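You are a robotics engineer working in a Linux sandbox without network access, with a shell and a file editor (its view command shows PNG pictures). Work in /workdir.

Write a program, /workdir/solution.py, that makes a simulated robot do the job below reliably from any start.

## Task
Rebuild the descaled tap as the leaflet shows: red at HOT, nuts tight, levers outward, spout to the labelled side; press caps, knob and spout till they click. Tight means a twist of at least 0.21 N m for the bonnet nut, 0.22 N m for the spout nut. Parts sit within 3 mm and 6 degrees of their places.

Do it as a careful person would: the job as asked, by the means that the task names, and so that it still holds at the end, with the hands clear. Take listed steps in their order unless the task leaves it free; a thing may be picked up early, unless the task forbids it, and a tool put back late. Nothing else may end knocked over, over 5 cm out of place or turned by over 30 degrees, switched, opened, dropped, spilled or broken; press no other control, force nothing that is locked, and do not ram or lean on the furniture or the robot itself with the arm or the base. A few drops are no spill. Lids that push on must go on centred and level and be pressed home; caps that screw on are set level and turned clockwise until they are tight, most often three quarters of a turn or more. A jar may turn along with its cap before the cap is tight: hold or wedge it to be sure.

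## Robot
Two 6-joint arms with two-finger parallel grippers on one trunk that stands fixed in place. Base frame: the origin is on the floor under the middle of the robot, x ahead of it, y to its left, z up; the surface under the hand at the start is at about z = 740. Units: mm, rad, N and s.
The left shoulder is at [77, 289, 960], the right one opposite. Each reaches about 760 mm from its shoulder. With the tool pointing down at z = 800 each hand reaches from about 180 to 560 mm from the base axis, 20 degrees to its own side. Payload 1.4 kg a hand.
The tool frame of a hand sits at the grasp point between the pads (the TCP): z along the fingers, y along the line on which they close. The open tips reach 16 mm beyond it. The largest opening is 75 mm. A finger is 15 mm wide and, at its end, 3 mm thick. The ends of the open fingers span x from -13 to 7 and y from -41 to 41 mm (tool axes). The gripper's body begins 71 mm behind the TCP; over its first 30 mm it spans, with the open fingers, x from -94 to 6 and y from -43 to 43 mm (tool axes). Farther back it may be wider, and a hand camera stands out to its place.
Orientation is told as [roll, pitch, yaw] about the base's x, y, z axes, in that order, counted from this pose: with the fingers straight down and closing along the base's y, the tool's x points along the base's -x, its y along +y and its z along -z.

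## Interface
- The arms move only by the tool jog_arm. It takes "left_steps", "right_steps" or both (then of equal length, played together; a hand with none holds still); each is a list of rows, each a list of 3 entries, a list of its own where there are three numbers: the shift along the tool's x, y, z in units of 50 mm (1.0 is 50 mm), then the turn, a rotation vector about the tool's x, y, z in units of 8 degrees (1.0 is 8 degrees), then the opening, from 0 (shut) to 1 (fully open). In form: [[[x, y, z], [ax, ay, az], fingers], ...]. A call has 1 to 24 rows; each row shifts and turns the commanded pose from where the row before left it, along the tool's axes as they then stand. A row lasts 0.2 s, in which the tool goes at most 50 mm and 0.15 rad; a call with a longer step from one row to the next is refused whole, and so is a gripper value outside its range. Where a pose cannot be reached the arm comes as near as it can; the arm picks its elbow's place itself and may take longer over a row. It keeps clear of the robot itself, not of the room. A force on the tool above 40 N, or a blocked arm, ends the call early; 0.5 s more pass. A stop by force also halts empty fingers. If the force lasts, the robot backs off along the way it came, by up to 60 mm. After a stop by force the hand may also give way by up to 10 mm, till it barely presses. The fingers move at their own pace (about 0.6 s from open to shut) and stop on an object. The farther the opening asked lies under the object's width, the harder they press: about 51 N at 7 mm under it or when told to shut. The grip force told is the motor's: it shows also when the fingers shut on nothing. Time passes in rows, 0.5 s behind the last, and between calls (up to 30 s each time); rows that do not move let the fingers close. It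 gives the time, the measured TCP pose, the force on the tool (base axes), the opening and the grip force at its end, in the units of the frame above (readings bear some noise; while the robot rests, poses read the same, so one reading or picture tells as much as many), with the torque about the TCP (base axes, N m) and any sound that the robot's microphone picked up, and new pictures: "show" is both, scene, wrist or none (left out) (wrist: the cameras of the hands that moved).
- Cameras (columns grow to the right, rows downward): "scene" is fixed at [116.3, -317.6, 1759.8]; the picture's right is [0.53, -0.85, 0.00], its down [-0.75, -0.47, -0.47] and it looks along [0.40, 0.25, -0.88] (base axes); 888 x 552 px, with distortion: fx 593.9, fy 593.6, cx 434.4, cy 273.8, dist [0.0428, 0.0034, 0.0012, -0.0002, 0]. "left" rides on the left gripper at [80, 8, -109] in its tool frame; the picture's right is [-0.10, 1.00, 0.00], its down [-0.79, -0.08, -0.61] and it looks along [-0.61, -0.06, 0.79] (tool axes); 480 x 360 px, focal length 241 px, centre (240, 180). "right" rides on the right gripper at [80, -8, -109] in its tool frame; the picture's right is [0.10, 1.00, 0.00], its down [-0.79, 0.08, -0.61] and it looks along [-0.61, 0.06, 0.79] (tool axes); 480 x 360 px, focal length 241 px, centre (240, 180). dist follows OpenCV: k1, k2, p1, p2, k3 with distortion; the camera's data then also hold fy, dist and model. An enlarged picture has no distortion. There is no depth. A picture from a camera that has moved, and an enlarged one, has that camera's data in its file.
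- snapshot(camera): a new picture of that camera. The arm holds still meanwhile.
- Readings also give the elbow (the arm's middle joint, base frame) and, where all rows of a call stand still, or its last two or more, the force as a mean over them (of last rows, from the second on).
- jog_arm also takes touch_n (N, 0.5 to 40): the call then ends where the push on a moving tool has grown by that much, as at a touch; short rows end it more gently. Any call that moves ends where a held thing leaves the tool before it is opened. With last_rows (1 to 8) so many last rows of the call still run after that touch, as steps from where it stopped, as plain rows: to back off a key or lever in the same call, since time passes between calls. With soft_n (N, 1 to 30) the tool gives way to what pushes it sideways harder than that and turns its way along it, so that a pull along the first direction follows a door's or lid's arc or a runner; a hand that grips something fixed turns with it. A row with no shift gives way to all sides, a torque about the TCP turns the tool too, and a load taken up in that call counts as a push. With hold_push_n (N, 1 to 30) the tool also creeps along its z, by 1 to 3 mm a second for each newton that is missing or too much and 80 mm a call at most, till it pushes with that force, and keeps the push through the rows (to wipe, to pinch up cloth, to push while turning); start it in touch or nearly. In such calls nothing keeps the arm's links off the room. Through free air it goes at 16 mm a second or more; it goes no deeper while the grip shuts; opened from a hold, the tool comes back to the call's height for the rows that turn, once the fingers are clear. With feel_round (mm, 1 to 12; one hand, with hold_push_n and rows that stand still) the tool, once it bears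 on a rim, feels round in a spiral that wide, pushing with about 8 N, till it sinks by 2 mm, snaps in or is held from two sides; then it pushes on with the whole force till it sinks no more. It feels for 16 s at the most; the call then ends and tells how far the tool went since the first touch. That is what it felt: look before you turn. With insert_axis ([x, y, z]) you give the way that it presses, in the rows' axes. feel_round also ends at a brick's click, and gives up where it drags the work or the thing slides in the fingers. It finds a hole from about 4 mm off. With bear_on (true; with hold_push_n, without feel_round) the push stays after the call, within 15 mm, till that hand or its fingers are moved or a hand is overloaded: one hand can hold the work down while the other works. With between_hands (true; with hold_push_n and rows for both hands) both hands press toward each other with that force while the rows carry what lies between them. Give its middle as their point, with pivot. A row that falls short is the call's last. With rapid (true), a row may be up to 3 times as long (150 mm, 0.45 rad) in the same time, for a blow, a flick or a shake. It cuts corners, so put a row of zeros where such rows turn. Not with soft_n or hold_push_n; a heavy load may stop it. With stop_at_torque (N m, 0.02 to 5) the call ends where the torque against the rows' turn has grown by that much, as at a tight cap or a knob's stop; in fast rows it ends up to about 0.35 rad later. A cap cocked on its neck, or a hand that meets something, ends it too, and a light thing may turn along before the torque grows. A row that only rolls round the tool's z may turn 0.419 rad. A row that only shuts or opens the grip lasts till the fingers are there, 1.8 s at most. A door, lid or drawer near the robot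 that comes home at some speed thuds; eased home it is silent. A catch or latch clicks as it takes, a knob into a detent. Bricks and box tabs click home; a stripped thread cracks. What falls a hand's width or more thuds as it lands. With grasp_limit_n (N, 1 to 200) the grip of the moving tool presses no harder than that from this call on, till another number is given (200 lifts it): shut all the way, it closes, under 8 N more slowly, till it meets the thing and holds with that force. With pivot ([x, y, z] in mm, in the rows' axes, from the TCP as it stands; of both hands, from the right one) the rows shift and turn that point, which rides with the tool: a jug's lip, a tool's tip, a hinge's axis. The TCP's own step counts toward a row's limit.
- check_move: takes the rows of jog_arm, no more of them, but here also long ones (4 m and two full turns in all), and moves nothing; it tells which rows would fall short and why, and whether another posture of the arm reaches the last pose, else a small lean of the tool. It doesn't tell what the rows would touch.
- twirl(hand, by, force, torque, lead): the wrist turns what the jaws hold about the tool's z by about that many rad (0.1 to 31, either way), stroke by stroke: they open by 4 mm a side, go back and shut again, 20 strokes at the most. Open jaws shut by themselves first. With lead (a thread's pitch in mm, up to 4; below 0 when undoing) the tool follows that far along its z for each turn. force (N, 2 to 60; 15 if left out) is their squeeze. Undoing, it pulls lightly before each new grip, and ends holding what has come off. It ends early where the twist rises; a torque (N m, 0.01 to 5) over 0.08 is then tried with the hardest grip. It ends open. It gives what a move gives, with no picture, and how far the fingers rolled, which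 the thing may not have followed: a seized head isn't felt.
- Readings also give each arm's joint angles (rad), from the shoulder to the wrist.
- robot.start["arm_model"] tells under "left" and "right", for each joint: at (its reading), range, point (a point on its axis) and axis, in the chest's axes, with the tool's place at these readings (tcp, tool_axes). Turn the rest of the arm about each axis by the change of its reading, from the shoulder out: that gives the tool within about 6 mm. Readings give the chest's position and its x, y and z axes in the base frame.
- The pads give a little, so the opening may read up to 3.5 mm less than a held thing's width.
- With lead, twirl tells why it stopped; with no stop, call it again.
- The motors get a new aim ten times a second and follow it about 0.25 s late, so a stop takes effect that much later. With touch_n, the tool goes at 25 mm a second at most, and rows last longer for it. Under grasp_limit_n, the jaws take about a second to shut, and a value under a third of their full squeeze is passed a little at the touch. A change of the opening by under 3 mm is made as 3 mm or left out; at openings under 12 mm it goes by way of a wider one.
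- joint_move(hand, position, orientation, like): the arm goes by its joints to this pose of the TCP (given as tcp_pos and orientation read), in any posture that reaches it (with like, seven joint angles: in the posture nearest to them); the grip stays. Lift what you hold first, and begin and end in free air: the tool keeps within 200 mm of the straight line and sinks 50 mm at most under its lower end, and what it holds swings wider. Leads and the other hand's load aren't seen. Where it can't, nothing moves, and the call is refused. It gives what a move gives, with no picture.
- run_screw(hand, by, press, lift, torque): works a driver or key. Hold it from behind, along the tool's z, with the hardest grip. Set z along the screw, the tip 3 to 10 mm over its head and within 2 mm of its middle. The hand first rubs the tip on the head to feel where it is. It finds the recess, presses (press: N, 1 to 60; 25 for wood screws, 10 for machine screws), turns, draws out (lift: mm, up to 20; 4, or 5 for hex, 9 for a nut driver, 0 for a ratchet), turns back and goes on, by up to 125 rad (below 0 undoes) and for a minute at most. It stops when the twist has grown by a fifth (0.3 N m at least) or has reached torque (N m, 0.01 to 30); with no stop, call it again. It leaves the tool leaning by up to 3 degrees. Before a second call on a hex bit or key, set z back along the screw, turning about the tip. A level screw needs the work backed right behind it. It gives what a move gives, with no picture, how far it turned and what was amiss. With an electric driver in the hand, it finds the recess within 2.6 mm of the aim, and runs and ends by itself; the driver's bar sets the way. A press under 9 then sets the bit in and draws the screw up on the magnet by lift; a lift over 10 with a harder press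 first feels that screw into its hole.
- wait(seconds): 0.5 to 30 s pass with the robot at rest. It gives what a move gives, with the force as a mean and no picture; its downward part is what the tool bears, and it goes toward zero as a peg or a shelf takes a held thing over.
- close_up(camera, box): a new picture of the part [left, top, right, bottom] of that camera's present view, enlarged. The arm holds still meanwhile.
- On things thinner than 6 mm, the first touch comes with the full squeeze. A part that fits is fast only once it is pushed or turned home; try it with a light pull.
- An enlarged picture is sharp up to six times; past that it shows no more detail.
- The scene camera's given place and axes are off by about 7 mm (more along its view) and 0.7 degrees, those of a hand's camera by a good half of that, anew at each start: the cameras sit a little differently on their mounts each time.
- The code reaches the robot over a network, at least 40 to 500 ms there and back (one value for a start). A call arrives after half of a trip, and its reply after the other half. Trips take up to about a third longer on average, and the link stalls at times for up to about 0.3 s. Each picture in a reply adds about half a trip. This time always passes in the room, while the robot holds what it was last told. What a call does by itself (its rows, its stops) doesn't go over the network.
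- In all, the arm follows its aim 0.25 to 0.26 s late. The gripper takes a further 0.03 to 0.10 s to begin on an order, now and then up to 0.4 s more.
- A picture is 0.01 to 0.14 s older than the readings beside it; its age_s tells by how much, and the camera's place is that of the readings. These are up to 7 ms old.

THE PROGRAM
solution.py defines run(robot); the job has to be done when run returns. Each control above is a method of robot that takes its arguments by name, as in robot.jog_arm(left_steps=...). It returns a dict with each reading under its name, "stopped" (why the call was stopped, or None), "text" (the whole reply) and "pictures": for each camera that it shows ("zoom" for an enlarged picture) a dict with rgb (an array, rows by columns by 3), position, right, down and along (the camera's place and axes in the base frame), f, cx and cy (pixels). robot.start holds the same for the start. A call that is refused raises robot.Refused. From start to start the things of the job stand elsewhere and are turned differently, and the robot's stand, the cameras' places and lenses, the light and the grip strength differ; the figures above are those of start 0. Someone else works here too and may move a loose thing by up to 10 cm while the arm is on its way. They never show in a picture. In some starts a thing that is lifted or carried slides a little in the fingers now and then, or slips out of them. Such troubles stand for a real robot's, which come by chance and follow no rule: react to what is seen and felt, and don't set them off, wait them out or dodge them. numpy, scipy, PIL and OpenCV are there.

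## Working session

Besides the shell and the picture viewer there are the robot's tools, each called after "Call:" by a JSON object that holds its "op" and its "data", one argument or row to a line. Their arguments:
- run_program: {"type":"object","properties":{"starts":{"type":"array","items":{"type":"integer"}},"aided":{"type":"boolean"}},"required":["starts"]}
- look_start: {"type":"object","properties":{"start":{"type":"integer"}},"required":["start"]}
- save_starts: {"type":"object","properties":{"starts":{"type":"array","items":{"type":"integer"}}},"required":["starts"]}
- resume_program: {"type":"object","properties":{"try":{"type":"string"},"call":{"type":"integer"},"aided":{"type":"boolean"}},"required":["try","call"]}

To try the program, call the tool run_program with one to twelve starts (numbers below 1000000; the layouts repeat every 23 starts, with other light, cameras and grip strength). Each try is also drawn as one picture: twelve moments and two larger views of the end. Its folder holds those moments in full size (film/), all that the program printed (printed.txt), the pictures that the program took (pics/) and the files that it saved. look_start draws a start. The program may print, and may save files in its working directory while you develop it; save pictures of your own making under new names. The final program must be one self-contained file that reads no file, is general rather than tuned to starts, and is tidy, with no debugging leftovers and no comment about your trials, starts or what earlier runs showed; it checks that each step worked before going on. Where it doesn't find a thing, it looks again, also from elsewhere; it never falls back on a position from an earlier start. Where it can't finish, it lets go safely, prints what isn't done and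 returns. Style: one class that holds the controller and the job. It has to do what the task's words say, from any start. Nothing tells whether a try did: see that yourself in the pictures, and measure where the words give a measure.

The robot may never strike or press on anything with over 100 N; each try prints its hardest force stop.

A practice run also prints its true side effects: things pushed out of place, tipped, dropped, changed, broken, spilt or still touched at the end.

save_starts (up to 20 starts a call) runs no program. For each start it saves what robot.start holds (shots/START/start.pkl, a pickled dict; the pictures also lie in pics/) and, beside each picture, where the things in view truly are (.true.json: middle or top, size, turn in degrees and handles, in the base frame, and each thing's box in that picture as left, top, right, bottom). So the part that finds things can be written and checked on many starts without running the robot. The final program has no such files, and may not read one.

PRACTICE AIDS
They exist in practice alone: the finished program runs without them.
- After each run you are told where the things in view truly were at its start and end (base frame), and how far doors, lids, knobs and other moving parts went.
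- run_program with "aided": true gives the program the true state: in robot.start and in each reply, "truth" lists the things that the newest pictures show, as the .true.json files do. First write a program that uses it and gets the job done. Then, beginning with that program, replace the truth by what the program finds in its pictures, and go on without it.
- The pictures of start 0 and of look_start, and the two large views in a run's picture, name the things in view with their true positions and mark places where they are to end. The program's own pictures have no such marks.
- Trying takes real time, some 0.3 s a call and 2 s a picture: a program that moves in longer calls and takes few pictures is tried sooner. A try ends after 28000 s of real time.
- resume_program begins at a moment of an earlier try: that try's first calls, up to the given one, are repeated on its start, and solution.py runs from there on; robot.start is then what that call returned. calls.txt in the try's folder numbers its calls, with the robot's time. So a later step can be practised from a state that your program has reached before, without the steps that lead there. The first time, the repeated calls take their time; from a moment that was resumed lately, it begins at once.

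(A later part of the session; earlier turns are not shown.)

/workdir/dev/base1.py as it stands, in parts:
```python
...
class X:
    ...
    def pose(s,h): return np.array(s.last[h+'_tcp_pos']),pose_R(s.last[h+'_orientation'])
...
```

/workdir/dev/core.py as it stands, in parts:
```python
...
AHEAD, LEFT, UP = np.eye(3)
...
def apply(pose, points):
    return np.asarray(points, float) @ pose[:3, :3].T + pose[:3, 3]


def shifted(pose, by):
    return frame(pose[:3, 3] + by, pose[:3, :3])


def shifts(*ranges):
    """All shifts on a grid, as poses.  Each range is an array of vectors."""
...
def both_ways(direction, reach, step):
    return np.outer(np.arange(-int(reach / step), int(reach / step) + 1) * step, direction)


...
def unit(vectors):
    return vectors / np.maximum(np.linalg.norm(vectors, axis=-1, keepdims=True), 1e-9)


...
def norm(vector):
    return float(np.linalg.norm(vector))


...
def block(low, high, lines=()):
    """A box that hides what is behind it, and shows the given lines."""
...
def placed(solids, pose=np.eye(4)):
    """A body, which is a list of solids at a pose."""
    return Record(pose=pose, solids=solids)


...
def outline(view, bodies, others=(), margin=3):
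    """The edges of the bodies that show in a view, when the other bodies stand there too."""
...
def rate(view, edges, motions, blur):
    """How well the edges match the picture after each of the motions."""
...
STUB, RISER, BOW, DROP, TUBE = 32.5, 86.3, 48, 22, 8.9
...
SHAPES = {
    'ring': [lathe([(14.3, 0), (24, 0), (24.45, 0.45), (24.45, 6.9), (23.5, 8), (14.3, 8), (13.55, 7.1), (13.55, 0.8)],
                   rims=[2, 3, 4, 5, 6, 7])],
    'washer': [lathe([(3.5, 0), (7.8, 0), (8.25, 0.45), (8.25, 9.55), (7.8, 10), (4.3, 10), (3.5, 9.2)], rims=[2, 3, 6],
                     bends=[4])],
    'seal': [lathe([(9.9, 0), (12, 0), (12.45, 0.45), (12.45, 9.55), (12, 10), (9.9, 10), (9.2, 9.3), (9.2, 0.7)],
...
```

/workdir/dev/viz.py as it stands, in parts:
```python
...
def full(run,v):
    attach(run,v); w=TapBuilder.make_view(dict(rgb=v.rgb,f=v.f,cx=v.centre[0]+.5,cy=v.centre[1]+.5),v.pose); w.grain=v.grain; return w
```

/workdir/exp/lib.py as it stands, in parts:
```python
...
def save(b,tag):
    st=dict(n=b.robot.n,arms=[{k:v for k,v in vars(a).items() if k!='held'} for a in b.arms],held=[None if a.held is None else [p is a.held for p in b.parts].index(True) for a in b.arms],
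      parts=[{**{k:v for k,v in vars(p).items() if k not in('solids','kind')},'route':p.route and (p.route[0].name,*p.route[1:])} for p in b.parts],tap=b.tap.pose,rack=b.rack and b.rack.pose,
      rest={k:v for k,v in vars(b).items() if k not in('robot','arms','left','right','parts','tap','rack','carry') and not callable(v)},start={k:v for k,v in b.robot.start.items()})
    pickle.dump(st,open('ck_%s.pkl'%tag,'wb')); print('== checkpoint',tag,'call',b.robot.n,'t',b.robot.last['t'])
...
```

```bash
cd /workdir && for n in 1892 1894 1896 1906 1908 1910 1929 1931 1933 1942 1944 1946; do echo -n "$n "; cat runs/063_start12/pics/${n}_zoom.json; echo; done | cut -c1-230; grep -n "" runs/063_start12/calls.txt | sed -n '1822,1890p' | awk '{printf "%s:%s:%s ",$1,$2,substr($4,1,2)}' | sed 's/[0-9]*:\([0-9]*:\)/\1/g'; python3 - <<'EOF'
from PIL import Image
M=Image.new('RGB',(4*360,270))
for i,n in enumerate((1896,1910,1933,1946)):
    M.paste(Image.open('/workdir/runs/063_start12/pics/%d_zoom.png'%n).convert('RGB').resize((360,270)).rotate(180),(360*i,0))
M.save('/workdir/m1.png')
EOF
```

```text
1892 {"position": [511.6, 306.7, 805.3], "right": [0.9414, 0.3372, -0.0024], "down": [-0.0724, 0.2091, 0.9752], "along": [0.3293, -0.9179, 0.2213], "f": 781.2, "cx": 264.3, "cy": 557.8, "age_s": 0.028}
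1894 {"position": [533.3, 274.3, 788.2], "right": [0.9425, 0.3342, 0.0017], "down": [-0.0785, 0.2164, 0.9731], "along": [0.3249, -0.9173, 0.2302], "f": 875.9, "cx": 276.4, "cy": 549.1, "age_s": 0.03}
1896 {"position": [540.1, 258.6, 781.3], "right": [0.9426, 0.3338, 0.0034], "down": [-0.0797, 0.215, 0.9733], "along": [0.3242, -0.9178, 0.2293], "f": 843.9, "cx": 280.3, "cy": 505.8, "age_s": 0.028}
1906 {"position": [511.0, 306.2, 794.5], "right": [0.9234, 0.3839, 0.0083], "down": [-0.1131, 0.2513, 0.9613], "along": [0.367, -0.8885, 0.2754], "f": 781.2, "cx": 265.9, "cy": 564.3, "age_s": 0.042}
1908 {"position": [527.6, 270.2, 777.2], "right": [0.924, 0.3823, 0.0074], "down": [-0.1122, 0.2528, 0.961], "along": [0.3655, -0.8888, 0.2765], "f": 867.1, "cx": 277.8, "cy": 540.0, "age_s": 0.021}
1910 {"position": [534.2, 254.4, 771.9], "right": [0.9224, 0.3861, 0.0074], "down": [-0.1129, 0.2514, 0.9613], "along": [0.3693, -0.8875, 0.2754], "f": 831.8, "cx": 276.3, "cy": 501.2, "age_s": 0.03}
1929 {"position": [519.9, 305.1, 805.1], "right": [0.9504, 0.311, 0.0024], "down": [-0.0728, 0.2148, 0.9739], "along": [0.3024, -0.9258, 0.2269], "f": 781.2, "cx": 272.4, "cy": 570.8, "age_s": 0.025}
1931 {"position": [541.8, 270.7, 788.5], "right": [0.9533, 0.3018, 0.0079], "down": [-0.0769, 0.2176, 0.973], "along": [0.2919, -0.9282, 0.2307], "f": 867.1, "cx": 281.4, "cy": 547.2, "age_s": 0.034}
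1933 {"position": [546.5, 255.2, 781.3], "right": [0.9536, 0.3011, 0.0082], "down": [-0.0771, 0.2175, 0.973], "along": [0.2913, -0.9285, 0.2306], "f": 841.9, "cx": 283.7, "cy": 503.3, "age_s": 0.025}
1942 {"position": [519.2, 304.8, 793.8], "right": [0.9347, 0.3556, 0.0031], "down": [-0.1008, 0.2565, 0.9612], "along": [0.341, -0.8987, 0.2756], "f": 781.2, "cx": 267.6, "cy": 557.8, "age_s": 0.023}
1944 {"position": [533.3, 266.6, 777.5], "right": [0.9351, 0.3544, 0.0012], "down": [-0.0996, 0.2593, 0.9606], "along": [0.3401, -0.8985, 0.2778], "f": 858.5, "cx": 265.0, "cy": 541.8, "age_s": 0.052}
1946 {"position": [540.1, 251.4, 771.1], "right": [0.9336, 0.3582, 0.0026], "down": [-0.1019, 0.2588, 0.9605], "along": [0.3434, -0.8971, 0.2782], "f": 837.8, "cx": 281.7, "cy": 501.7, "age_s": 0.043}
1822:3985.0:jo 1823:3986.2:jo 1824:3988.0:jo 1825:3991.5:jo 1826:3996.3:jo 1827:3999.7:jo 1828:4000.1:cl 1829:4003.1:jo 1830:4003.6:cl 1831:4005.8:jo 1832:4006.2:cl 1833:4008.4:jo 1834:4010.3:jo 1835:4012.3:jo 1836:4014.2:jo 1837:4016.2:jo 1838:4017.4:jo 1839:4019.1:jo 1840:4022.4:jo 1841:4026.0:jo 1842:4029.5:jo 1843:4029.9:cl 1844:4030.5:cl 1845:4031.2:cl 1846:4033.7:cl 1847:4034.3:cl 1848:4041.2:jo 1849:4044.8:jo 1850:4048.3:jo 1851:4048.8:cl 1852:4051.8:jo 1853:4052.2:cl 1854:4054.2:jo 1855:4054.7:cl 1856:4056.9:jo 1857:4058.8:jo 1858:4060.8:jo 1859:4061.9:jo 1860:4063.6:jo 1861:4067.2:jo 1862:4072.0:jo 1863:4075.3:jo 1864:4075.8:cl 1865:4078.8:jo 1866:4079.2:cl 1867:4081.2:jo 1868:4081.7:cl 1869:4083.9:jo 1870:4085.9:jo 1871:4087.9:jo 1872:4089.8:jo 1873:4092.0:jo 1874:4097.2:jo 1875:4102.1:jo 1876:4103.3:jo 1877:4105.0:jo 1878:4108.8:jo 1879:4112.3:jo 1880:4112.8:cl 1881:4113.5:cl 1882:4114.1:cl 1883:4114.9:cl 1884:4117.6:jo 1885:4119.5:jo 1886:4121.5:jo 1887:4123.4:jo 1888:4123.9:cl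 1889:4124.6:cl 1890:4125.2:cl 
```

View /workdir/m1.png

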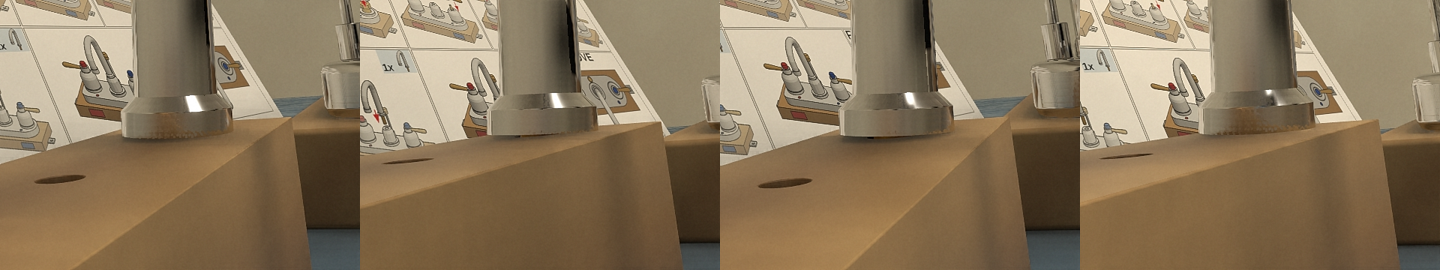

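```bash
cd /workdir && cat dev/viz.py | head -40; grep -n "^def search" -A28 src/b_solids.py; grep -n "^def refine" -A16 src/b_solids.py;  grep -n "^def align" -A40 src/b_solids.py; grep -n "^def rate" -A22 src/b_solids.py
```

```text
import sys; sys.path.insert(0,'/workdir/dev')
from core import *
from common import mosaic, plots, load_pic
import pickle, time, glob, json
np.set_printoptions(precision=2,suppress=True,linewidth=200)
class Fake:
    def __init__(s,start): s.start=start
def bright(rgb): 
    g=np.median(rgb); return np.clip(255*(rgb/255.)**(np.log(.5)/np.log(max(g,20)/255)),0,255).astype(np.uint8)
def over(view,edges=(),k=1,cols=((0,255,0),(255,0,255),(255,255,0)),text='',crop=None,flip=False):
    im=cv2.resize(bright(view.rgb),None,fx=k,fy=k,interpolation=cv2.INTER_CUBIC)
    for e,c in zip(edges,cols*9):
        for u in project(view,e[:,:3]):
            x,y=((u+.5)*k-.5).round().astype(int)
            if 0<x<im.shape[1] and 0<y<im.shape[0]: im[y-1:y+1,x-1:x+1]=c
    if crop is not None:
        u=((project(view,crop[0])+.5)*k).astype(int); h=crop[1]; im=np.pad(im,((h,h),(h,h),(0,0))); u=np.clip(u,0,[im.shape[1]-2*h,im.shape[0]-2*h]); im=im[u[1]:u[1]+2*h,u[0]:u[0]+2*h].copy()
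    if flip: im=im[::-1,::-1].copy()
    cv2.putText(im,text,(4,14),0,.5,(255,255,255),1,cv2.LINE_AA); return im
def offline(path):
    import core
    ns=dict(vars(core)); ns.update(pickle=pickle,OUT={}); exec(open('/workdir/exp/lib.py').read(),ns); core.OUT=ns['OUT']
    return ns['restore'](Fake({}),path)

def pic_files(run):
    return sorted((f for f in glob.glob(run+'/pics/*.png') if not f.split('/')[-1].startswith('000_')),key=lambda f:int(f.split('/')[-1].split('_')[0]))
def attach(run,v,files={}):
    if not hasattr(v,'rgb'):
        if run not in files: files[run]=pic_files(run)
        v.rgb=load_pic(files[run][v.pic])['rgb']
    return v
def full(run,v):
    attach(run,v); w=TapBuilder.make_view(dict(rgb=v.rgb,f=v.f,cx=v.centre[0]+.5,cy=v.centre[1]+.5),v.pose); w.grain=v.grain; return w
306:def search(views, body, grid, turns, blur, others=()):
307-    """Tries a body at each of the turns and shifts.  Returns the mean score of the best pose, and that pose.  Poses are
308-    ranked by what their edges score beyond chance, so that hiding edges neither helps nor hurts."""
309-    best = -np.inf, -1.0, body.pose
310-    for vector in turns:
311-        trial = placed(body.solids, frame(body.pose[:3, 3], turn(vector) @ body.pose[:3, :3]))
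312-        sights = [(view, outline(view, [trial], others, -60)[::2]) for view in views]
313-        count = sum(len(edges) for _, edges in sights)
314-        total = sum(rate(view, edges, grid, blur) * len(edges) for view, edges in sights if len(edges))
315-        if count and total.max() - 0.25 * count > best[0]:
316-            best = total.max() - 0.25 * count, total.max() / count, grid[total.argmax()] @ trial.pose
317-    return best[1:]
318-
319-
320-def refine(views, body, pivot, spread, others=()):
321-    """Fits a body's pose to the views.  Returns the share of its edges that then show where they should."""
322-    for reaches in (4, 3), (2.5, 2, 1.5):
323-        sights = [(view, outline(view, [body], others)) for view in views]
324-        moved, _, share = align(sights, apply(body.pose, pivot), spread, reaches)
325-        body.pose = moved @ body.pose
326-    return share
327-
328-
329-def level_grid(reach, step):
330-    return shifts(both_ways(AHEAD, reach, step), both_ways(LEFT, reach, step))
331-
320:def refine(views, body, pivot, spread, others=()):
321-    """Fits a body's pose to the views.  Returns the share of its edges that then show where they should."""
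322-    for reaches in (4, 3), (2.5, 2, 1.5):
323-        sights = [(view, outline(view, [body], others)) for view in views]
324-        moved, _, share = align(sights, apply(body.pose, pivot), spread, reaches)
325-        body.pose = moved @ body.pose
326-    return share
327-
328-
329-def level_grid(reach, step):
330-    return shifts(both_ways(AHEAD, reach, step), both_ways(LEFT, reach, step))
331-
274:def align(sights, pivot, spread, reaches, start=np.eye(4)):
275-    """Finds the rigid motion that lays edges onto their pictures.  sights are (view, edges); spread is how far each of
276-    the six numbers of the motion may be expected to go.  Returns the motion, its information and the matched share."""
277-    prior, moved, share = np.diag(1 / np.square(spread)), start, 0.0
278-    information = prior
279-    sights = [(view, edges) for view, edges in sights if len(edges)]
280-    for reach in reaches if sights else ():
281-        matches = []
282-        for view, edges in sights:
283-            now = move_edges(moved, edges)
284-            pixels, normal = project(view, now[:, :3]), normals(view, now)
285-            offset, strength = nearest_edges(view, pixels, normal, reach * view.grain)
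286-            matches.append((view, edges[:, :3], normal, pixels + normal * offset[:, None], strength / (strength + 3)))
287-        for _ in range(4):
288-            step = difference(frame(pivot), moved @ frame(pivot))
289-            information, pull, hits = prior.copy(), -prior @ step, []
290-            for view, points, normal, seen, trust in matches:
291-                points = apply(moved, points)
292-                pixels, depth = project(view, points), (points - view.pose[:3, 3]) @ view.pose[:3, 2]
293-                error = ((seen - pixels) * normal).sum(1) / view.grain
294-                slope = np.column_stack([normal * view.f, -((pixels - view.centre) * normal).sum(1)])
295-                slope = slope @ view.pose[:3, :3].T / (depth[:, None] * view.grain)
296-                jacobian = np.hstack([slope, np.cross(points - apply(moved, pivot), slope)])
297-                weight = trust / (1 + (3.5 * error / reach) ** 2) / (0.5 * reach) ** 2
298-                information += jacobian.T @ (jacobian * weight[:, None])
299-                pull += jacobian.T @ (weight * error)
300-                hits.append((np.abs(error) < 0.8) & (trust > 0))
301-            moved = motion(np.linalg.solve(information, pull), apply(moved, pivot)) @ moved
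302-            share = sum(map(np.sum, hits)) / max(sum(map(len, hits)), 30)
303-    return moved, information, share
304-
305-
306-def search(views, body, grid, turns, blur, others=()):
307-    """Tries a body at each of the turns and shifts.  Returns the mean score of the best pose, and that pose.  Poses are
308-    ranked by what their edges score beyond chance, so that hiding edges neither helps nor hurts."""
309-    best = -np.inf, -1.0, body.pose
310-    for vector in turns:
311-        trial = placed(body.solids, frame(body.pose[:3, 3], turn(vector) @ body.pose[:3, :3]))
312-        sights = [(view, outline(view, [trial], others, -60)[::2]) for view in views]
313-        count = sum(len(edges) for _, edges in sights)
314-        total = sum(rate(view, edges, grid, blur) * len(edges) for view, edges in sights if len(edges))
227:def rate(view, edges, motions, blur):
228-    """How well the edges match the picture after each of the motions."""
229-    maps = edge_maps(view, blur)
230-    normal = normals(view, edges)
231-    direction = np.round(np.arctan2(normal[:, 1], normal[:, 0]) / np.pi * 8).astype(int) % 8
232-    moved = edges[:, :3] @ motions[:, :3, :3].transpose(0, 2, 1) + motions[:, None, :3, 3]
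233-    pixels = np.clip(project(view, moved) + 0.5, 0, [maps.shape[2] - 1, maps.shape[1] - 1]).astype(int)
234-    return maps[direction, pixels[..., 1], pixels[..., 0]].mean(1)
235-
236-
237-def colour_at(view, points):
238-    """The logarithm of the colour that most of these points have in a view."""
239-    pixels = project(view, points)
240-    pixels = np.round(pixels[in_picture(view, pixels)]).astype(int)
241-    return np.log(np.median(view.rgb[pixels[:, 1], pixels[:, 0]], axis=0) + 3) if len(pixels) else np.zeros(3)
242-
243-
244-def warmth(view, points):
245-    red, _, blue = colour_at(view, points)
246-    return red - blue
247-
248-
249-def tint(view, body, others):
```

```bash
cd /workdir && cat > dev/sd.py <<'EOF'
from viz import *
# depth of the spout from its collar in the three looks before the grasp
def depth_scan(view,pose,lateral=3):
    along=unit((apply(pose,STUB*UP)-view.pose[:3,3])); side=unit(np.cross(UP,along)); best=[]
    ds=np.arange(-16,16.1,1.0)
    for d in ds:
        body=placed(SHAPES['spout'][:1],shifted(pose,d*along)); rack=placed([block([-100,-100,-100],[100,100,STUB-4])],pose)
        e=outline(view,[body],[rack])
        g=shifts(both_ways(side,lateral,0.2),both_ways(UP,1.5,0.3))
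        best.append(rate(view,e,g,1.5).max())
    best=np.array(best); return ds[best.argmax()],best.max(),best[16]
if __name__=='__main__':
  for run in sorted(sum((glob.glob('runs/%s_*'%p) for p in sys.argv[1:]),[])):
    L=pickle.load(open(run+'/log.pkl','rb')); N=[n for n in L['out']['notes'] if n['name']=='spout' and n['tag']=='match']
    N=[n for n in N if n['poses'][0][1][1,3]>50 and n['view'].pose[2,3]<830][:3]
    s=''
    for n in N:
        v=full(run,n['view']); p=n['poses'][0][1]; d,b,b0=depth_scan(v,p); s+=' | %5.0f %.2f (%.2f) sh %.2f dist %.0f'%(d,b,b0,n['share'],norm(apply(p,STUB*UP)-v.pose[:3,3]))
    if s: print(run[5:],s)
EOF
python3 dev/sd.py 057 059 062
```

```text
057_start100  |     3 0.45 (0.43) sh 0.86 dist 205 |     4 0.47 (0.42) sh 0.75 dist 163 |     9 0.52 (0.42) sh 0.71 dist 146
057_start101  |     2 0.55 (0.53) sh 0.84 dist 205 |     4 0.50 (0.46) sh 0.78 dist 164 |     8 0.51 (0.45) sh 0.74 dist 147
057_start102  |    12 0.50 (0.46) sh 0.85 dist 209 |     4 0.49 (0.45) sh 0.74 dist 170 |    14 0.50 (0.44) sh 0.74 dist 151
057_start103  |     3 0.47 (0.46) sh 0.77 dist 213 |     8 0.53 (0.51) sh 0.84 dist 173 |    11 0.50 (0.49) sh 0.79 dist 157
057_start92  |    11 0.51 (0.48) sh 0.78 dist 212 |     3 0.51 (0.47) sh 0.82 dist 174 |     8 0.50 (0.46) sh 0.85 dist 155
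057_start93  |     6 0.48 (0.46) sh 0.84 dist 201 |    10 0.49 (0.45) sh 0.84 dist 162 |    13 0.51 (0.41) sh 0.64 dist 144
057_start94  |     9 0.45 (0.42) sh 0.80 dist 209 |    12 0.43 (0.38) sh 0.68 dist 170 |     9 0.43 (0.35) sh 0.56 dist 151
057_start95  |    13 0.45 (0.39) sh 0.81 dist 210 |     9 0.43 (0.38) sh 0.74 dist 170 |    15 0.45 (0.35) sh 0.72 dist 153
057_start96  |     6 0.55 (0.53) sh 0.82 dist 204 |    10 0.49 (0.43) sh 0.76 dist 163 |    11 0.48 (0.43) sh 0.67 dist 144
057_start97  |     4 0.46 (0.45) sh 0.85 dist 210 |    11 0.46 (0.38) sh 0.72 dist 170 |    13 0.47 (0.39) sh 0.69 dist 152
057_start98  |    11 0.50 (0.46) sh 0.84 dist 212 |     4 0.51 (0.46) sh 0.75 dist 171 |     9 0.53 (0.45) sh 0.69 dist 155
057_start99  |    16 0.46 (0.41) sh 0.76 dist 203 |    13 0.45 (0.36) sh 0.62 dist 162 |    12 0.46 (0.36) sh 0.69 dist 145
059_start115  |    11 0.44 (0.43) sh 0.86 dist 210 |     9 0.44 (0.40) sh 0.77 dist 170 |     8 0.43 (0.39) sh 0.69 dist 153
059_start116  |     6 0.45 (0.43) sh 0.92 dist 202 |     3 0.43 (0.41) sh 0.72 dist 161 |     7 0.47 (0.42) sh 0.79 dist 143
059_start117  |     2 0.48 (0.47) sh 0.84 dist 201 |     4 0.48 (0.45) sh 0.72 dist 157 |     9 0.46 (0.40) sh 0.69 dist 142
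059_start118  |     3 0.50 (0.48) sh 0.82 dist 210 |    13 0.47 (0.39) sh 0.76 dist 171 |    11 0.45 (0.37) sh 0.65 dist 155
059_start119  |     4 0.49 (0.48) sh 0.81 dist 212 |    11 0.44 (0.40) sh 0.68 dist 172 |    11 0.45 (0.38) sh 0.68 dist 153
059_start120  |    11 0.52 (0.48) sh 0.86 dist 210 |     9 0.52 (0.45) sh 0.76 dist 170 |    15 0.48 (0.47) sh 0.80 dist 153
059_start121  |     4 0.53 (0.53) sh 0.81 dist 206 |    10 0.49 (0.43) sh 0.69 dist 165 |     9 0.49 (0.44) sh 0.62 dist 146
059_start122  |     8 0.39 (0.36) sh 0.67 dist 216 |    10 0.40 (0.36) sh 0.68 dist 174 |    16 0.40 (0.32) sh 0.65 dist 157
059_start124  |     3 0.46 (0.43) sh 0.83 dist 212 |     9 0.48 (0.43) sh 0.86 dist 172 |    12 0.46 (0.38) sh 0.78 dist 154
059_start125  |    12 0.41 (0.40) sh 0.81 dist 206 |     7 0.39 (0.36) sh 0.68 dist 167 |    10 0.41 (0.35) sh 0.78 dist 148
059_start126  |    15 0.47 (0.45) sh 0.82 dist 211 |     8 0.53 (0.48) sh 0.70 dist 172 |     9 0.50 (0.46) sh 0.74 dist 152
062_start138  |     3 0.52 (0.50) sh 0.82 dist 198 |     3 0.50 (0.45) sh 0.79 dist 159 |     7 0.49 (0.44) sh 0.71 dist 142
062_start139  |    11 0.41 (0.39) sh 0.72 dist 211 |    11 0.43 (0.38) sh 0.71 dist 172 |    13 0.41 (0.29) sh 0.55 dist 155
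062_start140  |     7 0.48 (0.46) sh 0.86 dist 207 |     9 0.50 (0.44) sh 0.82 dist 166 |     8 0.46 (0.38) sh 0.78 dist 147
062_start142  |    11 0.46 (0.43) sh 0.83 dist 208 |    11 0.46 (0.40) sh 0.70 dist 167 |     9 0.46 (0.38) sh 0.64 dist 151
062_start143  |     3 0.52 (0.51) sh 0.86 dist 202 |    10 0.52 (0.45) sh 0.74 dist 161 |     7 0.50 (0.45) sh 0.79 dist 146
062_start146  |    12 0.43 (0.38) sh 0.78 dist 204 |     3 0.39 (0.36) sh 0.79 dist 163 |    10 0.40 (0.33) sh 0.70 dist 145
062_start147  |     3 0.52 (0.50) sh 0.78 dist 206 |    13 0.51 (0.42) sh 0.67 dist 166 |     9 0.52 (0.42) sh 0.68 dist 148
062_start148  |    12 0.46 (0.40) sh 0.84 dist 200 |    11 0.47 (0.42) sh 0.76 dist 162 |     6 0.48 (0.43) sh 0.70 dist 143
```

```bash
cd /workdir && for f in runs/0{57,59,62}*/trace.txt; do awk -v f=${f:5:12} '/^## spout (left|right)/{s=1} s&&/held cam/{print f,$0; s=0}' $f; done | cut -c1-140 | sed 's/held cam.*grip change//' | head -32; sed -n 15,40p src/a_head.py; grep -n "^def fingers" -B2 -A22 src/*.py | cut -d- -f2- | cut -c1-140
```

```text
057_start100      [ 2.78 -3.99  0.39  0.41 -0.72 -0.12] [0.77]
057_start101      [ 2.88 -4.63 -0.16 -1.31 -0.99 -0.04] [0.82]
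057_start102      [ 1.96 -3.31  0.84  0.27 -0.17  0.02] [0.79]
057_start103      [ 1.26 -1.76  1.    0.67 -0.14 -0.02] [0.79]
057_start92/      [ 1.61 -2.37  0.28  1.09 -0.32 -0.05] [0.79]
057_start93/      [ 2.55 -3.47  0.   -0.42 -0.85 -0.05] [0.79]
057_start94/      [ 3.34 -4.42  0.4  -0.12 -1.22 -0.08] [0.75]
057_start95/      [ 2.92 -5.42  1.14 -0.41 -0.44 -0.03] [0.77]
057_start96/      [ 2.98 -3.47  0.81  0.77 -0.56 -0.11] [0.78]
057_start97/      [ 2.8  -4.2   0.84 -0.17 -0.64 -0.03] [0.78]
057_start98/      [ 1.92 -2.78  0.35  0.48 -0.42 -0.04] [0.81]
057_start99/      [ 2.31 -3.83  0.88  0.6  -0.39 -0.06] [0.76]
059_start115      [ 5.58 -8.5   0.01 -2.8  -2.53 -0.27] [0.77]
059_start116      [ 2.58 -2.69  0.5   0.61 -0.74 -0.11] [0.8]
059_start117      [ 2.05 -2.46  0.01  1.86 -0.53 -0.11] [0.74]
059_start118      [ 3.2  -3.79  0.86  1.57 -0.35 -0.16] [0.72]
059_start119      [ 2.88 -3.27  0.17  0.14 -0.94 -0.07] [0.8]
059_start120      [ 2.54 -3.62  0.61 -0.15 -0.62 -0.03] [0.81]
059_start121      [ 2.13 -2.56  0.    0.79 -0.35 -0.08] [0.74]
059_start122      [ 2.79 -3.17  0.88  1.09 -0.7  -0.05] [0.75]
059_start124      [ 1.67 -1.31  0.56  1.17 -0.34 -0.04] [0.8]
059_start125      [ 2.93 -3.95  0.54  0.99 -0.56 -0.04] [0.72]
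059_start126      [ 1.66 -1.85  0.91  0.31 -0.33 -0.04] [0.79]
062_start138      [ 2.83 -3.16  0.47  0.59 -0.83 -0.  ] [0.77]
062_start139      [ 4.59 -8.13  0.06 -1.47 -1.47 -0.12] [0.7  0.65]
062_start140      [ 2.05 -2.38  0.27  0.91 -0.64 -0.19] [0.78]
062_start142      [ 2.92 -3.58  0.83  1.67 -0.39  0.13] [0.76]
062_start143      [ 2.28 -2.8   0.68  0.2  -0.81 -0.17] [0.81]
062_start146      [ 2.12 -3.24  0.29  0.01 -0.55 -0.1 ] [0.79]
062_start147      [ 2.02 -3.23 -0.22  0.66 -0.25 -0.  ] [0.74]
062_start148      [ 2.09 -2.8   0.4   1.15 -0.14 -0.04] [0.8]
from scipy.spatial.transform import Rotation

DEG = np.pi / 180
AHEAD, LEFT, UP = np.eye(3)
FINGERS_DOWN = np.diag([-1.0, 1.0, -1.0])
UNTURNED = np.zeros((1, 3))
TIPPED = np.vstack([UNTURNED] + [[np.cos(a), np.sin(a), 0] for a in np.arange(6) * np.pi / 3]) * 9 * DEG
JOINTS = [0, 1, 3, 4, 5, 6]
FINGERTIP, PAD = np.array([7.0, 0.0, 16.0]), np.array([0.5, 0.0, 12.0])
TIP_CORNERS, HEEL = np.array([FINGERTIP, [-6, 0, 16]]), np.array([[-94, 50, -64], [-94, -50, -64]])
CAMERA_BODY, CAMERA_RADIUS = np.array([87.0, 0.0, -118.0]), 30.0
SPARE = 16.0


# ---------------------------------------------------------------------------------------------------------------- poses

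def turn(vector):
    return cv2.Rodrigues(np.array(vector, float))[0]


def frame(position=(0, 0, 0), rotation=np.eye(3)):
    pose = np.eye(4)
    pose[:3, :3], pose[:3, 3] = rotation, position
    return pose


122-
123-
src/b_solids.py:124:def fingers(width):
125-    """The gripper at an opening, in the tool's frame."""
126-    def inside(p):
127-        x, y, z = p[..., 0], np.abs(p[..., 1]) - width / 2, p[..., 2]
128-        return (x < 8) & (x > 0.925 * (z - 14) - 7.5) & (z < 15.5) & (y > 0.2) & (y < finger_thickness(z) + 1.5)
129-
130-    half = max(46, width / 2 + 32)
131-    return [Record(pose=np.eye(4), inside=inside, low=np.array([-80, low, -64]), high=np.array([8, low + 30, 16]))
132-            for low in (width / 2, -width / 2 - 30)] + [block([-94, -half, -100], [14, half, -64])]
133-
134-
135-def gripper_gap(points, narrow, wide):
136-    """How near points in the tool's frame come to the hand, while its opening goes from narrow to wide."""
137-    def outside(*excess):
138-        excess = np.array(excess)
139-        return (np.linalg.norm(np.maximum(excess, 0), axis=0) + np.minimum(excess.max(0), 0)).min(initial=200)
140-
141-    x, y, z = points[:, 0], np.abs(points[:, 1]), points[:, 2]
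142-    return min(outside(np.maximum(x - 7, 0.73 * (0.925 * (z - 16) - 6 - x)), np.maximum(z - 16, -71 - z),
143-                       np.maximum(narrow / 2 - y, y - wide / 2 - finger_thickness(z))),
144-               outside(np.maximum(x - 8, -94 - x), y - max(48, wide / 2 + 30), np.maximum(z + 64, -105 - z)),
145-               outside(np.hypot(x + 44, y) - 52, np.maximum(z + 100, -280 - z)),
146-               outside(np.maximum(x - 80, -x), y - 20, np.abs(z + 122) - 18),
```

```bash
cd /workdir && for f in runs/0{57,59,62}*/trace.txt; do awk -v f=${f:5:12} '/checkpoint 2 /{s=1} /checkpoint 3 /{s=0} s&&/gate 80/{g=$0} s&&/placed/{if(!n++){gsub(/[\[\]]/," ",g); split(g,G," "); gsub(/[\[\]]/," "); printf "%s gate %5s off %5s %5s tilt %5s %5s | first %5s %5s %5s lean %4.0f",f,G[4],G[5],G[6],G[8],G[9],$2,$3,$4,sqrt($5*$5+$6*$6)}} s&&/^seal/{e=e " " substr($0,7,18)} END{print " looks",n,e}' $f; done
```

```text
057_start100 gate  -0.0 off  0.45 -0.27 tilt -0.76 -0.38 | first  0.19  0.41 12.06 lean   11 looks 10 
057_start101 gate   0.1 off  0.48 -0.23 tilt -1.08  0.15 | first -0.54  0.04 10.42 lean   26 looks 26 
057_start102 gate   0.0 off   0.8  0.16 tilt  0.15   0.6 | first   0.5 -0.38 10.62 lean   25 looks 12 
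057_start103 gate   1.5 off  0.66 -0.11 tilt  1.72  0.13 | first -0.02  0.03  11.7 lean   10 looks 19 
057_start92/ gate   0.3 off  0.46  0.36 tilt -0.39  0.63 | first  0.13 -0.02 11.38 lean   12 looks 11 
057_start93/ gate  -0.2 off -0.55 -0.07 tilt -0.61 -0.73 | first -0.43  0.09 11.69 lean   12 looks 11 
057_start94/ gate   0.1 off  -0.3  -0.3 tilt -0.41 -0.77 | first  0.35 -0.26 12.26 lean    5 looks 4  the arm stopped: s
057_start95/ gate  -0.2 off  0.08  0.58 tilt -0.05  0.24 | first -0.05   0.2 11.15 lean   14 looks 25 
057_start96/ gate  -0.2 off   0.4 -0.13 tilt -0.63 -0.54 | first -0.08 -0.19  11.8 lean   10 looks 11 
057_start97/ gate  -0.3 off  0.66 -0.01 tilt -0.68 -0.12 | first  1.95  0.85  9.65 lean   50 looks 26  it does not go hom
057_start98/ gate   0.6 off  0.64 -0.12 tilt -1.66  0.36 | first  0.53  0.04 12.17 lean    7 looks 16 
057_start99/ gate  -0.2 off  0.32  0.34 tilt -0.59 -0.67 | first -0.24 -0.26 10.51 lean   30 looks 18 
059_start115 gate   0.0 off  0.22 -0.12 tilt -0.87 -0.74 | first -0.23  0.07  9.64 lean   25 looks 25 
059_start116 gate   1.0 off   0.2   0.7 tilt  -1.2 -0.11 | first -0.33 -0.05 11.67 lean   13 looks 11 
059_start117 gate  -0.3 off  0.61 -0.43 tilt -0.28 -0.32 | first -0.46 -0.28 10.67 lean   24 looks 17  it cannot be seen  it cannot be seen 
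059_start118 gate  -0.1 off  0.39  0.15 tilt -0.55 -0.09 | first -0.51  0.14 10.21 lean   23 looks 20 
059_start119 gate  -0.1 off -0.29   0.4 tilt -0.22 -0.35 | first -0.07  0.23 11.51 lean   11 looks 25 
059_start120 gate   0.0 off  0.61 -0.14 tilt -1.08  0.54 | first -0.03  0.15 11.01 lean   16 looks 11 
059_start121 gate  -0.1 off  0.13 -0.16 tilt -0.07  0.01 | first   -0.  0.26 11.82 lean   10 looks 11 
059_start122 gate   0.3 off   -0.  0.36 tilt -1.07  0.83 | first  0.09  0.42 12.28 lean    3 looks 14 
059_start123 gate   0.3 off  0.43 -0.13 tilt -1.17  0.54 | first  0.43 -0.13 14.26 lean    1 looks 3  it is not on its p
059_start124 gate   0.4 off  0.13 -0.17 tilt -0.34  1.06 | first   0.7  0.05 12.03 lean    8 looks 19 
059_start125 gate  -0.1 off -0.04  0.82 tilt -0.49  1.15 | first   0.5 -0.24   9.8 lean   24 looks 18 
059_start126 gate   0.3 off  0.26  0.03 tilt  1.11  1.09 | first  0.44 -0.27 12.35 lean    6 looks 35  the arm stopped: s
062_start138 gate   0.3 off  0.56 -0.36 tilt -0.65  1.08 | first  0.52 -0.26  10.9 lean   17 looks 17 
062_start139 gate   0.3 off  0.14 -0.49 tilt -1.84 -0.15 | first  0.39 -0.32 12.34 lean    6 looks 5 
062_start140 gate  -0.1 off  0.35  -0.3 tilt -0.46 -0.14 | first  0.93 -2.13  9.81 lean   55 looks 22  it does not go hom
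062_start141 gate  -0.3 off -0.33 -0.44 tilt -0.48  0.08 | first  -0.5  -0.1 11.25 lean   13 looks 17 
062_start142 gate   0.1 off -0.12  0.18 tilt -0.54 -0.52 | first -0.37  0.36 10.58 lean   23 looks 21 
062_start143 gate   0.7 off  0.23  0.16 tilt -1.28  0.45 | first -0.18 -0.11  12.1 lean    6 looks 5 
062_start144 gate   0.6 off  0.58 -0.21 tilt -0.81  0.17 | first  0.15  -0.3 10.58 lean    6 looks 25 
062_start145 gate   0.1 off  0.55  0.45 tilt -0.66 -0.87 | first  0.55  0.45  14.1 lean    1 looks 27  it does not go hom it does not go hom it does not go hom
062_start146 gate  -0.3 off -0.12 -0.58 tilt  0.12 -0.61 | first  0.66  -0.3 11.77 lean    8 looks 23 
062_start147 gate   0.4 off -0.08 -0.52 tilt -0.94  0.51 | first  0.24  0.07 11.71 lean   12 looks 11 
062_start148 gate   0.0 off   0.1  -0.2 tilt -1.73 -0.21 | first  0.64 -0.08 11.18 lean   15 looks 28 
062_start149 gate  -0.0 off  0.67 -0.06 tilt  1.34 -0.48 | first  0.38 -0.16  11.6 lean   11 looks 27 
```

```bash
cd /workdir && for f in runs/0{57,59,62}*/trace.txt; do awk -v f=${f:5:12} '/checkpoint 3 /{s=1} /checkpoint 5 /{s=0} s&&/^## washer/{k=0} s&&/gate 80/{g=$0;k=1} s&&k==1&&/    washer /{gsub(/[\[\]]/," ",g); split(g,G," "); ok=($4<0.35*$2 && 0.35*$2<$3); printf "%s gate %5s off %5s %5s tilt %5s %5s %s",f,G[4],G[5],G[6],G[8],G[9],ok?"in\n":"OUT"; k=ok?0:2} s&&k==2&&/placed/{gsub(/[\[\]]/," "); printf " first %5s %5s %5s lean %4.0f\n",$2,$3,$4,sqrt($5*$5+$6*$6); k=0}' $f; done | sort -k10 | cut -c1-110 | awk '/OUT/{print; next} {n++; x+=sqrt($5*$5+$6*$6); z+=$3} END{print n,"in; mean off",x/n,"mean z",z/n}'
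```

```text
059_start125 gate  -1.0 off -0.67 -0.52 tilt  1.01 -0.46 OUT first -1.03   0.8 18.52 lean   22
69 in; mean off 0.610391 mean z -1.33333
```

```bash
cd /workdir && awk '/checkpoint 2 /{s=1} /checkpoint 3 /{s=0} s' runs/062_start145/trace.txt | grep -v "held cam\|line_up\|dip lead\|take \|settled" | cut -c1-110 | sed 's/  */ /g' | head -90
```

```text
== checkpoint 2 call 246 t 540.8
## seal right tipped 0 ('right', 14, 0) yaw 43 24 call 246
 width 17.3 2.6
 gate 80 at 1.5 [ 0.86 0.86 0. 0.71 -1.83 0. ]
 gate 80 at -0.3 [-1.23 -0.54 0. -0.13 -0.7 0. ]
 gate 80 at 0.1 [ 0.55 0.45 0. -0.66 -0.87 0. ]
== checkpoint h334 call 334 t 667.7
 placed [ 0.55 0.45 14.1 -0.66 -0.87 23.77] [0.3 0.46 0.3 0.29 0.54 0.61 0.61 0.36 0.38 0.42 0.44 0.49 
 placed [ 2.78 1.52 9.9 -28.89 47.06 -11.58] [0.32 0.46 0.43 0.37 0.77 0. ]
seal: it does not go home
== checkpoint f341 call 341 t 683.1
 placed [ 2.8 1.41 9.84 -29.2 46.92 -11.75] [0.46 0.46 0.47 0.39 0.35 0.79 0. ]
 width 23.5 17.2
## seal right tipped 0 ('right', 20, 0) yaw 45 24 call 368
 [380] jog_arm stopped in row 2 (right hand): the held thing left the tool; the commanded pose is now the me
 width 15.6 4.6
 gate 80 at -0.3 [-0.13 -0.37 0. 0.98 0.11 0. ]
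== checkpoint h415 call 415 t 806.4
 placed [-0.36 -0.01 10.17 20.94 19.36 1.95] [0.77 0.44 0.78 0. ]
seal: it does not go home
== checkpoint f417 call 417 t 806.4
 placed [ 0.05 -0.07 10.01 20.32 19.67 1.69] [0.86 0. ]
 width 24.1 17.1
## seal right tipped 0 ('right', 26, 0) yaw 45 24 call 451
 width 17.3 2.5
 gate 80 at -0.1 [ 0.05 -0.2 0. -0.42 -0.19 0. ]
== checkpoint h492 call 492 t 943.0
 placed [-0.1 -0.01 10.07 23.29 18.12 24.48] [0.81 0. ]
seal: it does not go home
== checkpoint f494 call 494 t 943.0
 placed [ 0.12 -0.08 10.01 19.27 21.14 1.34] [0.39 0.39 0.88 0. ]
 width 24.1 17.2
## seal right tipped 0 ('right', 32, 0) yaw 45 24 call 530
 width 16.0 4.9
 gate 80 at 0.1 [ 0.14 -0.16 0. -0.77 0.28 0. ]
== checkpoint h568 call 568 t 1079.4
 placed [-0.21 0.29 11.22 13.22 2.67 23.5 ] [0.89 0. ]
 placed [-0.39 0.26 11.35 13.14 2.52 23.52] [0.87 0. ]
 aim [3.26 4.87 0. ] -10.204536741530546
 placed [-0.35 0.25 11.26 13.24 2.52 23.52] [0.87 0. ]
 aim [ 3.33 -0.21 0. ] -3.4600107888892353
 placed [-0.38 0.26 11.29 13.34 2.62 23.5 ] [0.87 0. ]
 aim [-0.42 0.01 0. ] -4.715387060638477
 bear 2 [-1.1 -1.6 2.7]
 placed [-0.35 0.28 11.19 13.38 2.71 23.49] [0.84 0. ]
 bear 5 [-0.4 -0.8 5. ]
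 placed [-0.25 -0.04 10.34 11.53 2.03 23.57] [0.78 0. ]
 bear 8 [0.8 0.4 8.3]
 placed [-0.07 -0.58 8.31 -2.58 -6.89 24.84] [0.87 0. ]
 placed [-0.03 -0.57 8.28 -2.94 -6.98 24.86] [0.89 0. ]
 placed [-0.05 -0.52 8.33 -2.96 -6.93 24.86] [0.86 0. ]
 aim [ 5.2 -0.07 0. ] -11.0597480441063
 placed [-0.13 -0.53 8.32 -2.93 -6.89 24.86] [0.88 0. ]
 aim [0.86 1.76 0. ] -11.306834475493588
 placed [-0.05 -0.55 8.35 -2.89 -6.97 24.86] [0.87 0. ]
 aim [ 1.09 -0.35 0. ] -13.912791095795342
 placed [-0.11 -0.52 8.35 -2.94 -6.96 24.86] [0.88 0. ]
 aim [-1.2 -1.66 0. ] -14.850694957971314
 placed [-0.11 -0.54 8.35 -2.93 -6.87 24.86] [0.87 0. ]
 aim [-0.09 -0.8 0. ] -14.500746200988488
 bear 2 [-5.2 -2.3 0.7]
 placed [-0.07 -0.58 8.27 -2.86 -6.75 24.86] [0.88 0. ]
 bear 5 [ 0.1 -0.5 6.1]
 placed [-0.07 -0.56 8.28 -2.85 -6.61 24.87] [0.89 0. ]
 bear 8 [-1.1 -1.3 6.8]
 placed [-0.83 -0.35 7.16 0.85 1.9 24.66] [0.88 0. ]
 placed [-0.89 -0.37 7.1 1.29 2.88 24.65] [0.88 0. ]
 placed [-0.88 -0.4 7.01 1.34 3.32 24.65] [0.87 0. ]
 aim [5.97 5.72 0. ] -10.55609893610972
 placed [-0.9 -0.4 7.02 1.39 3.31 24.65] [0.88 0. ]
 aim [0.65 0.41 0. ] -10.020773473637831
 bear 2 [-4.1 -1.1 2.8]
 tip at 7.0
 bear 5 [-5.6 -2.9 5.7]
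 tip at 7.0
 bear 8 [-1.3 -1. 8.3]
 tip at 6.5
 bear 11 [-0.6 -1.9 13.2]
 tip at 6.2
 bear 15 [ 0. -0.2 15.9]
 tip at 4.8
 bear 19 [ 0.3 -0.5 20.2]
 tip at 4.3
 bear 23 [-3.4 -1.7 25.6]
 tip at 4.3
 bear 27 [-2. -1.8 26.2]
 tip at 0.5
 bear 31 [0.1 0.6 7.5]
 tip at 0.2
 placed [-0.48 -0. 0.03 -0.21 0.14 0. ] [0.89 0. ]
```

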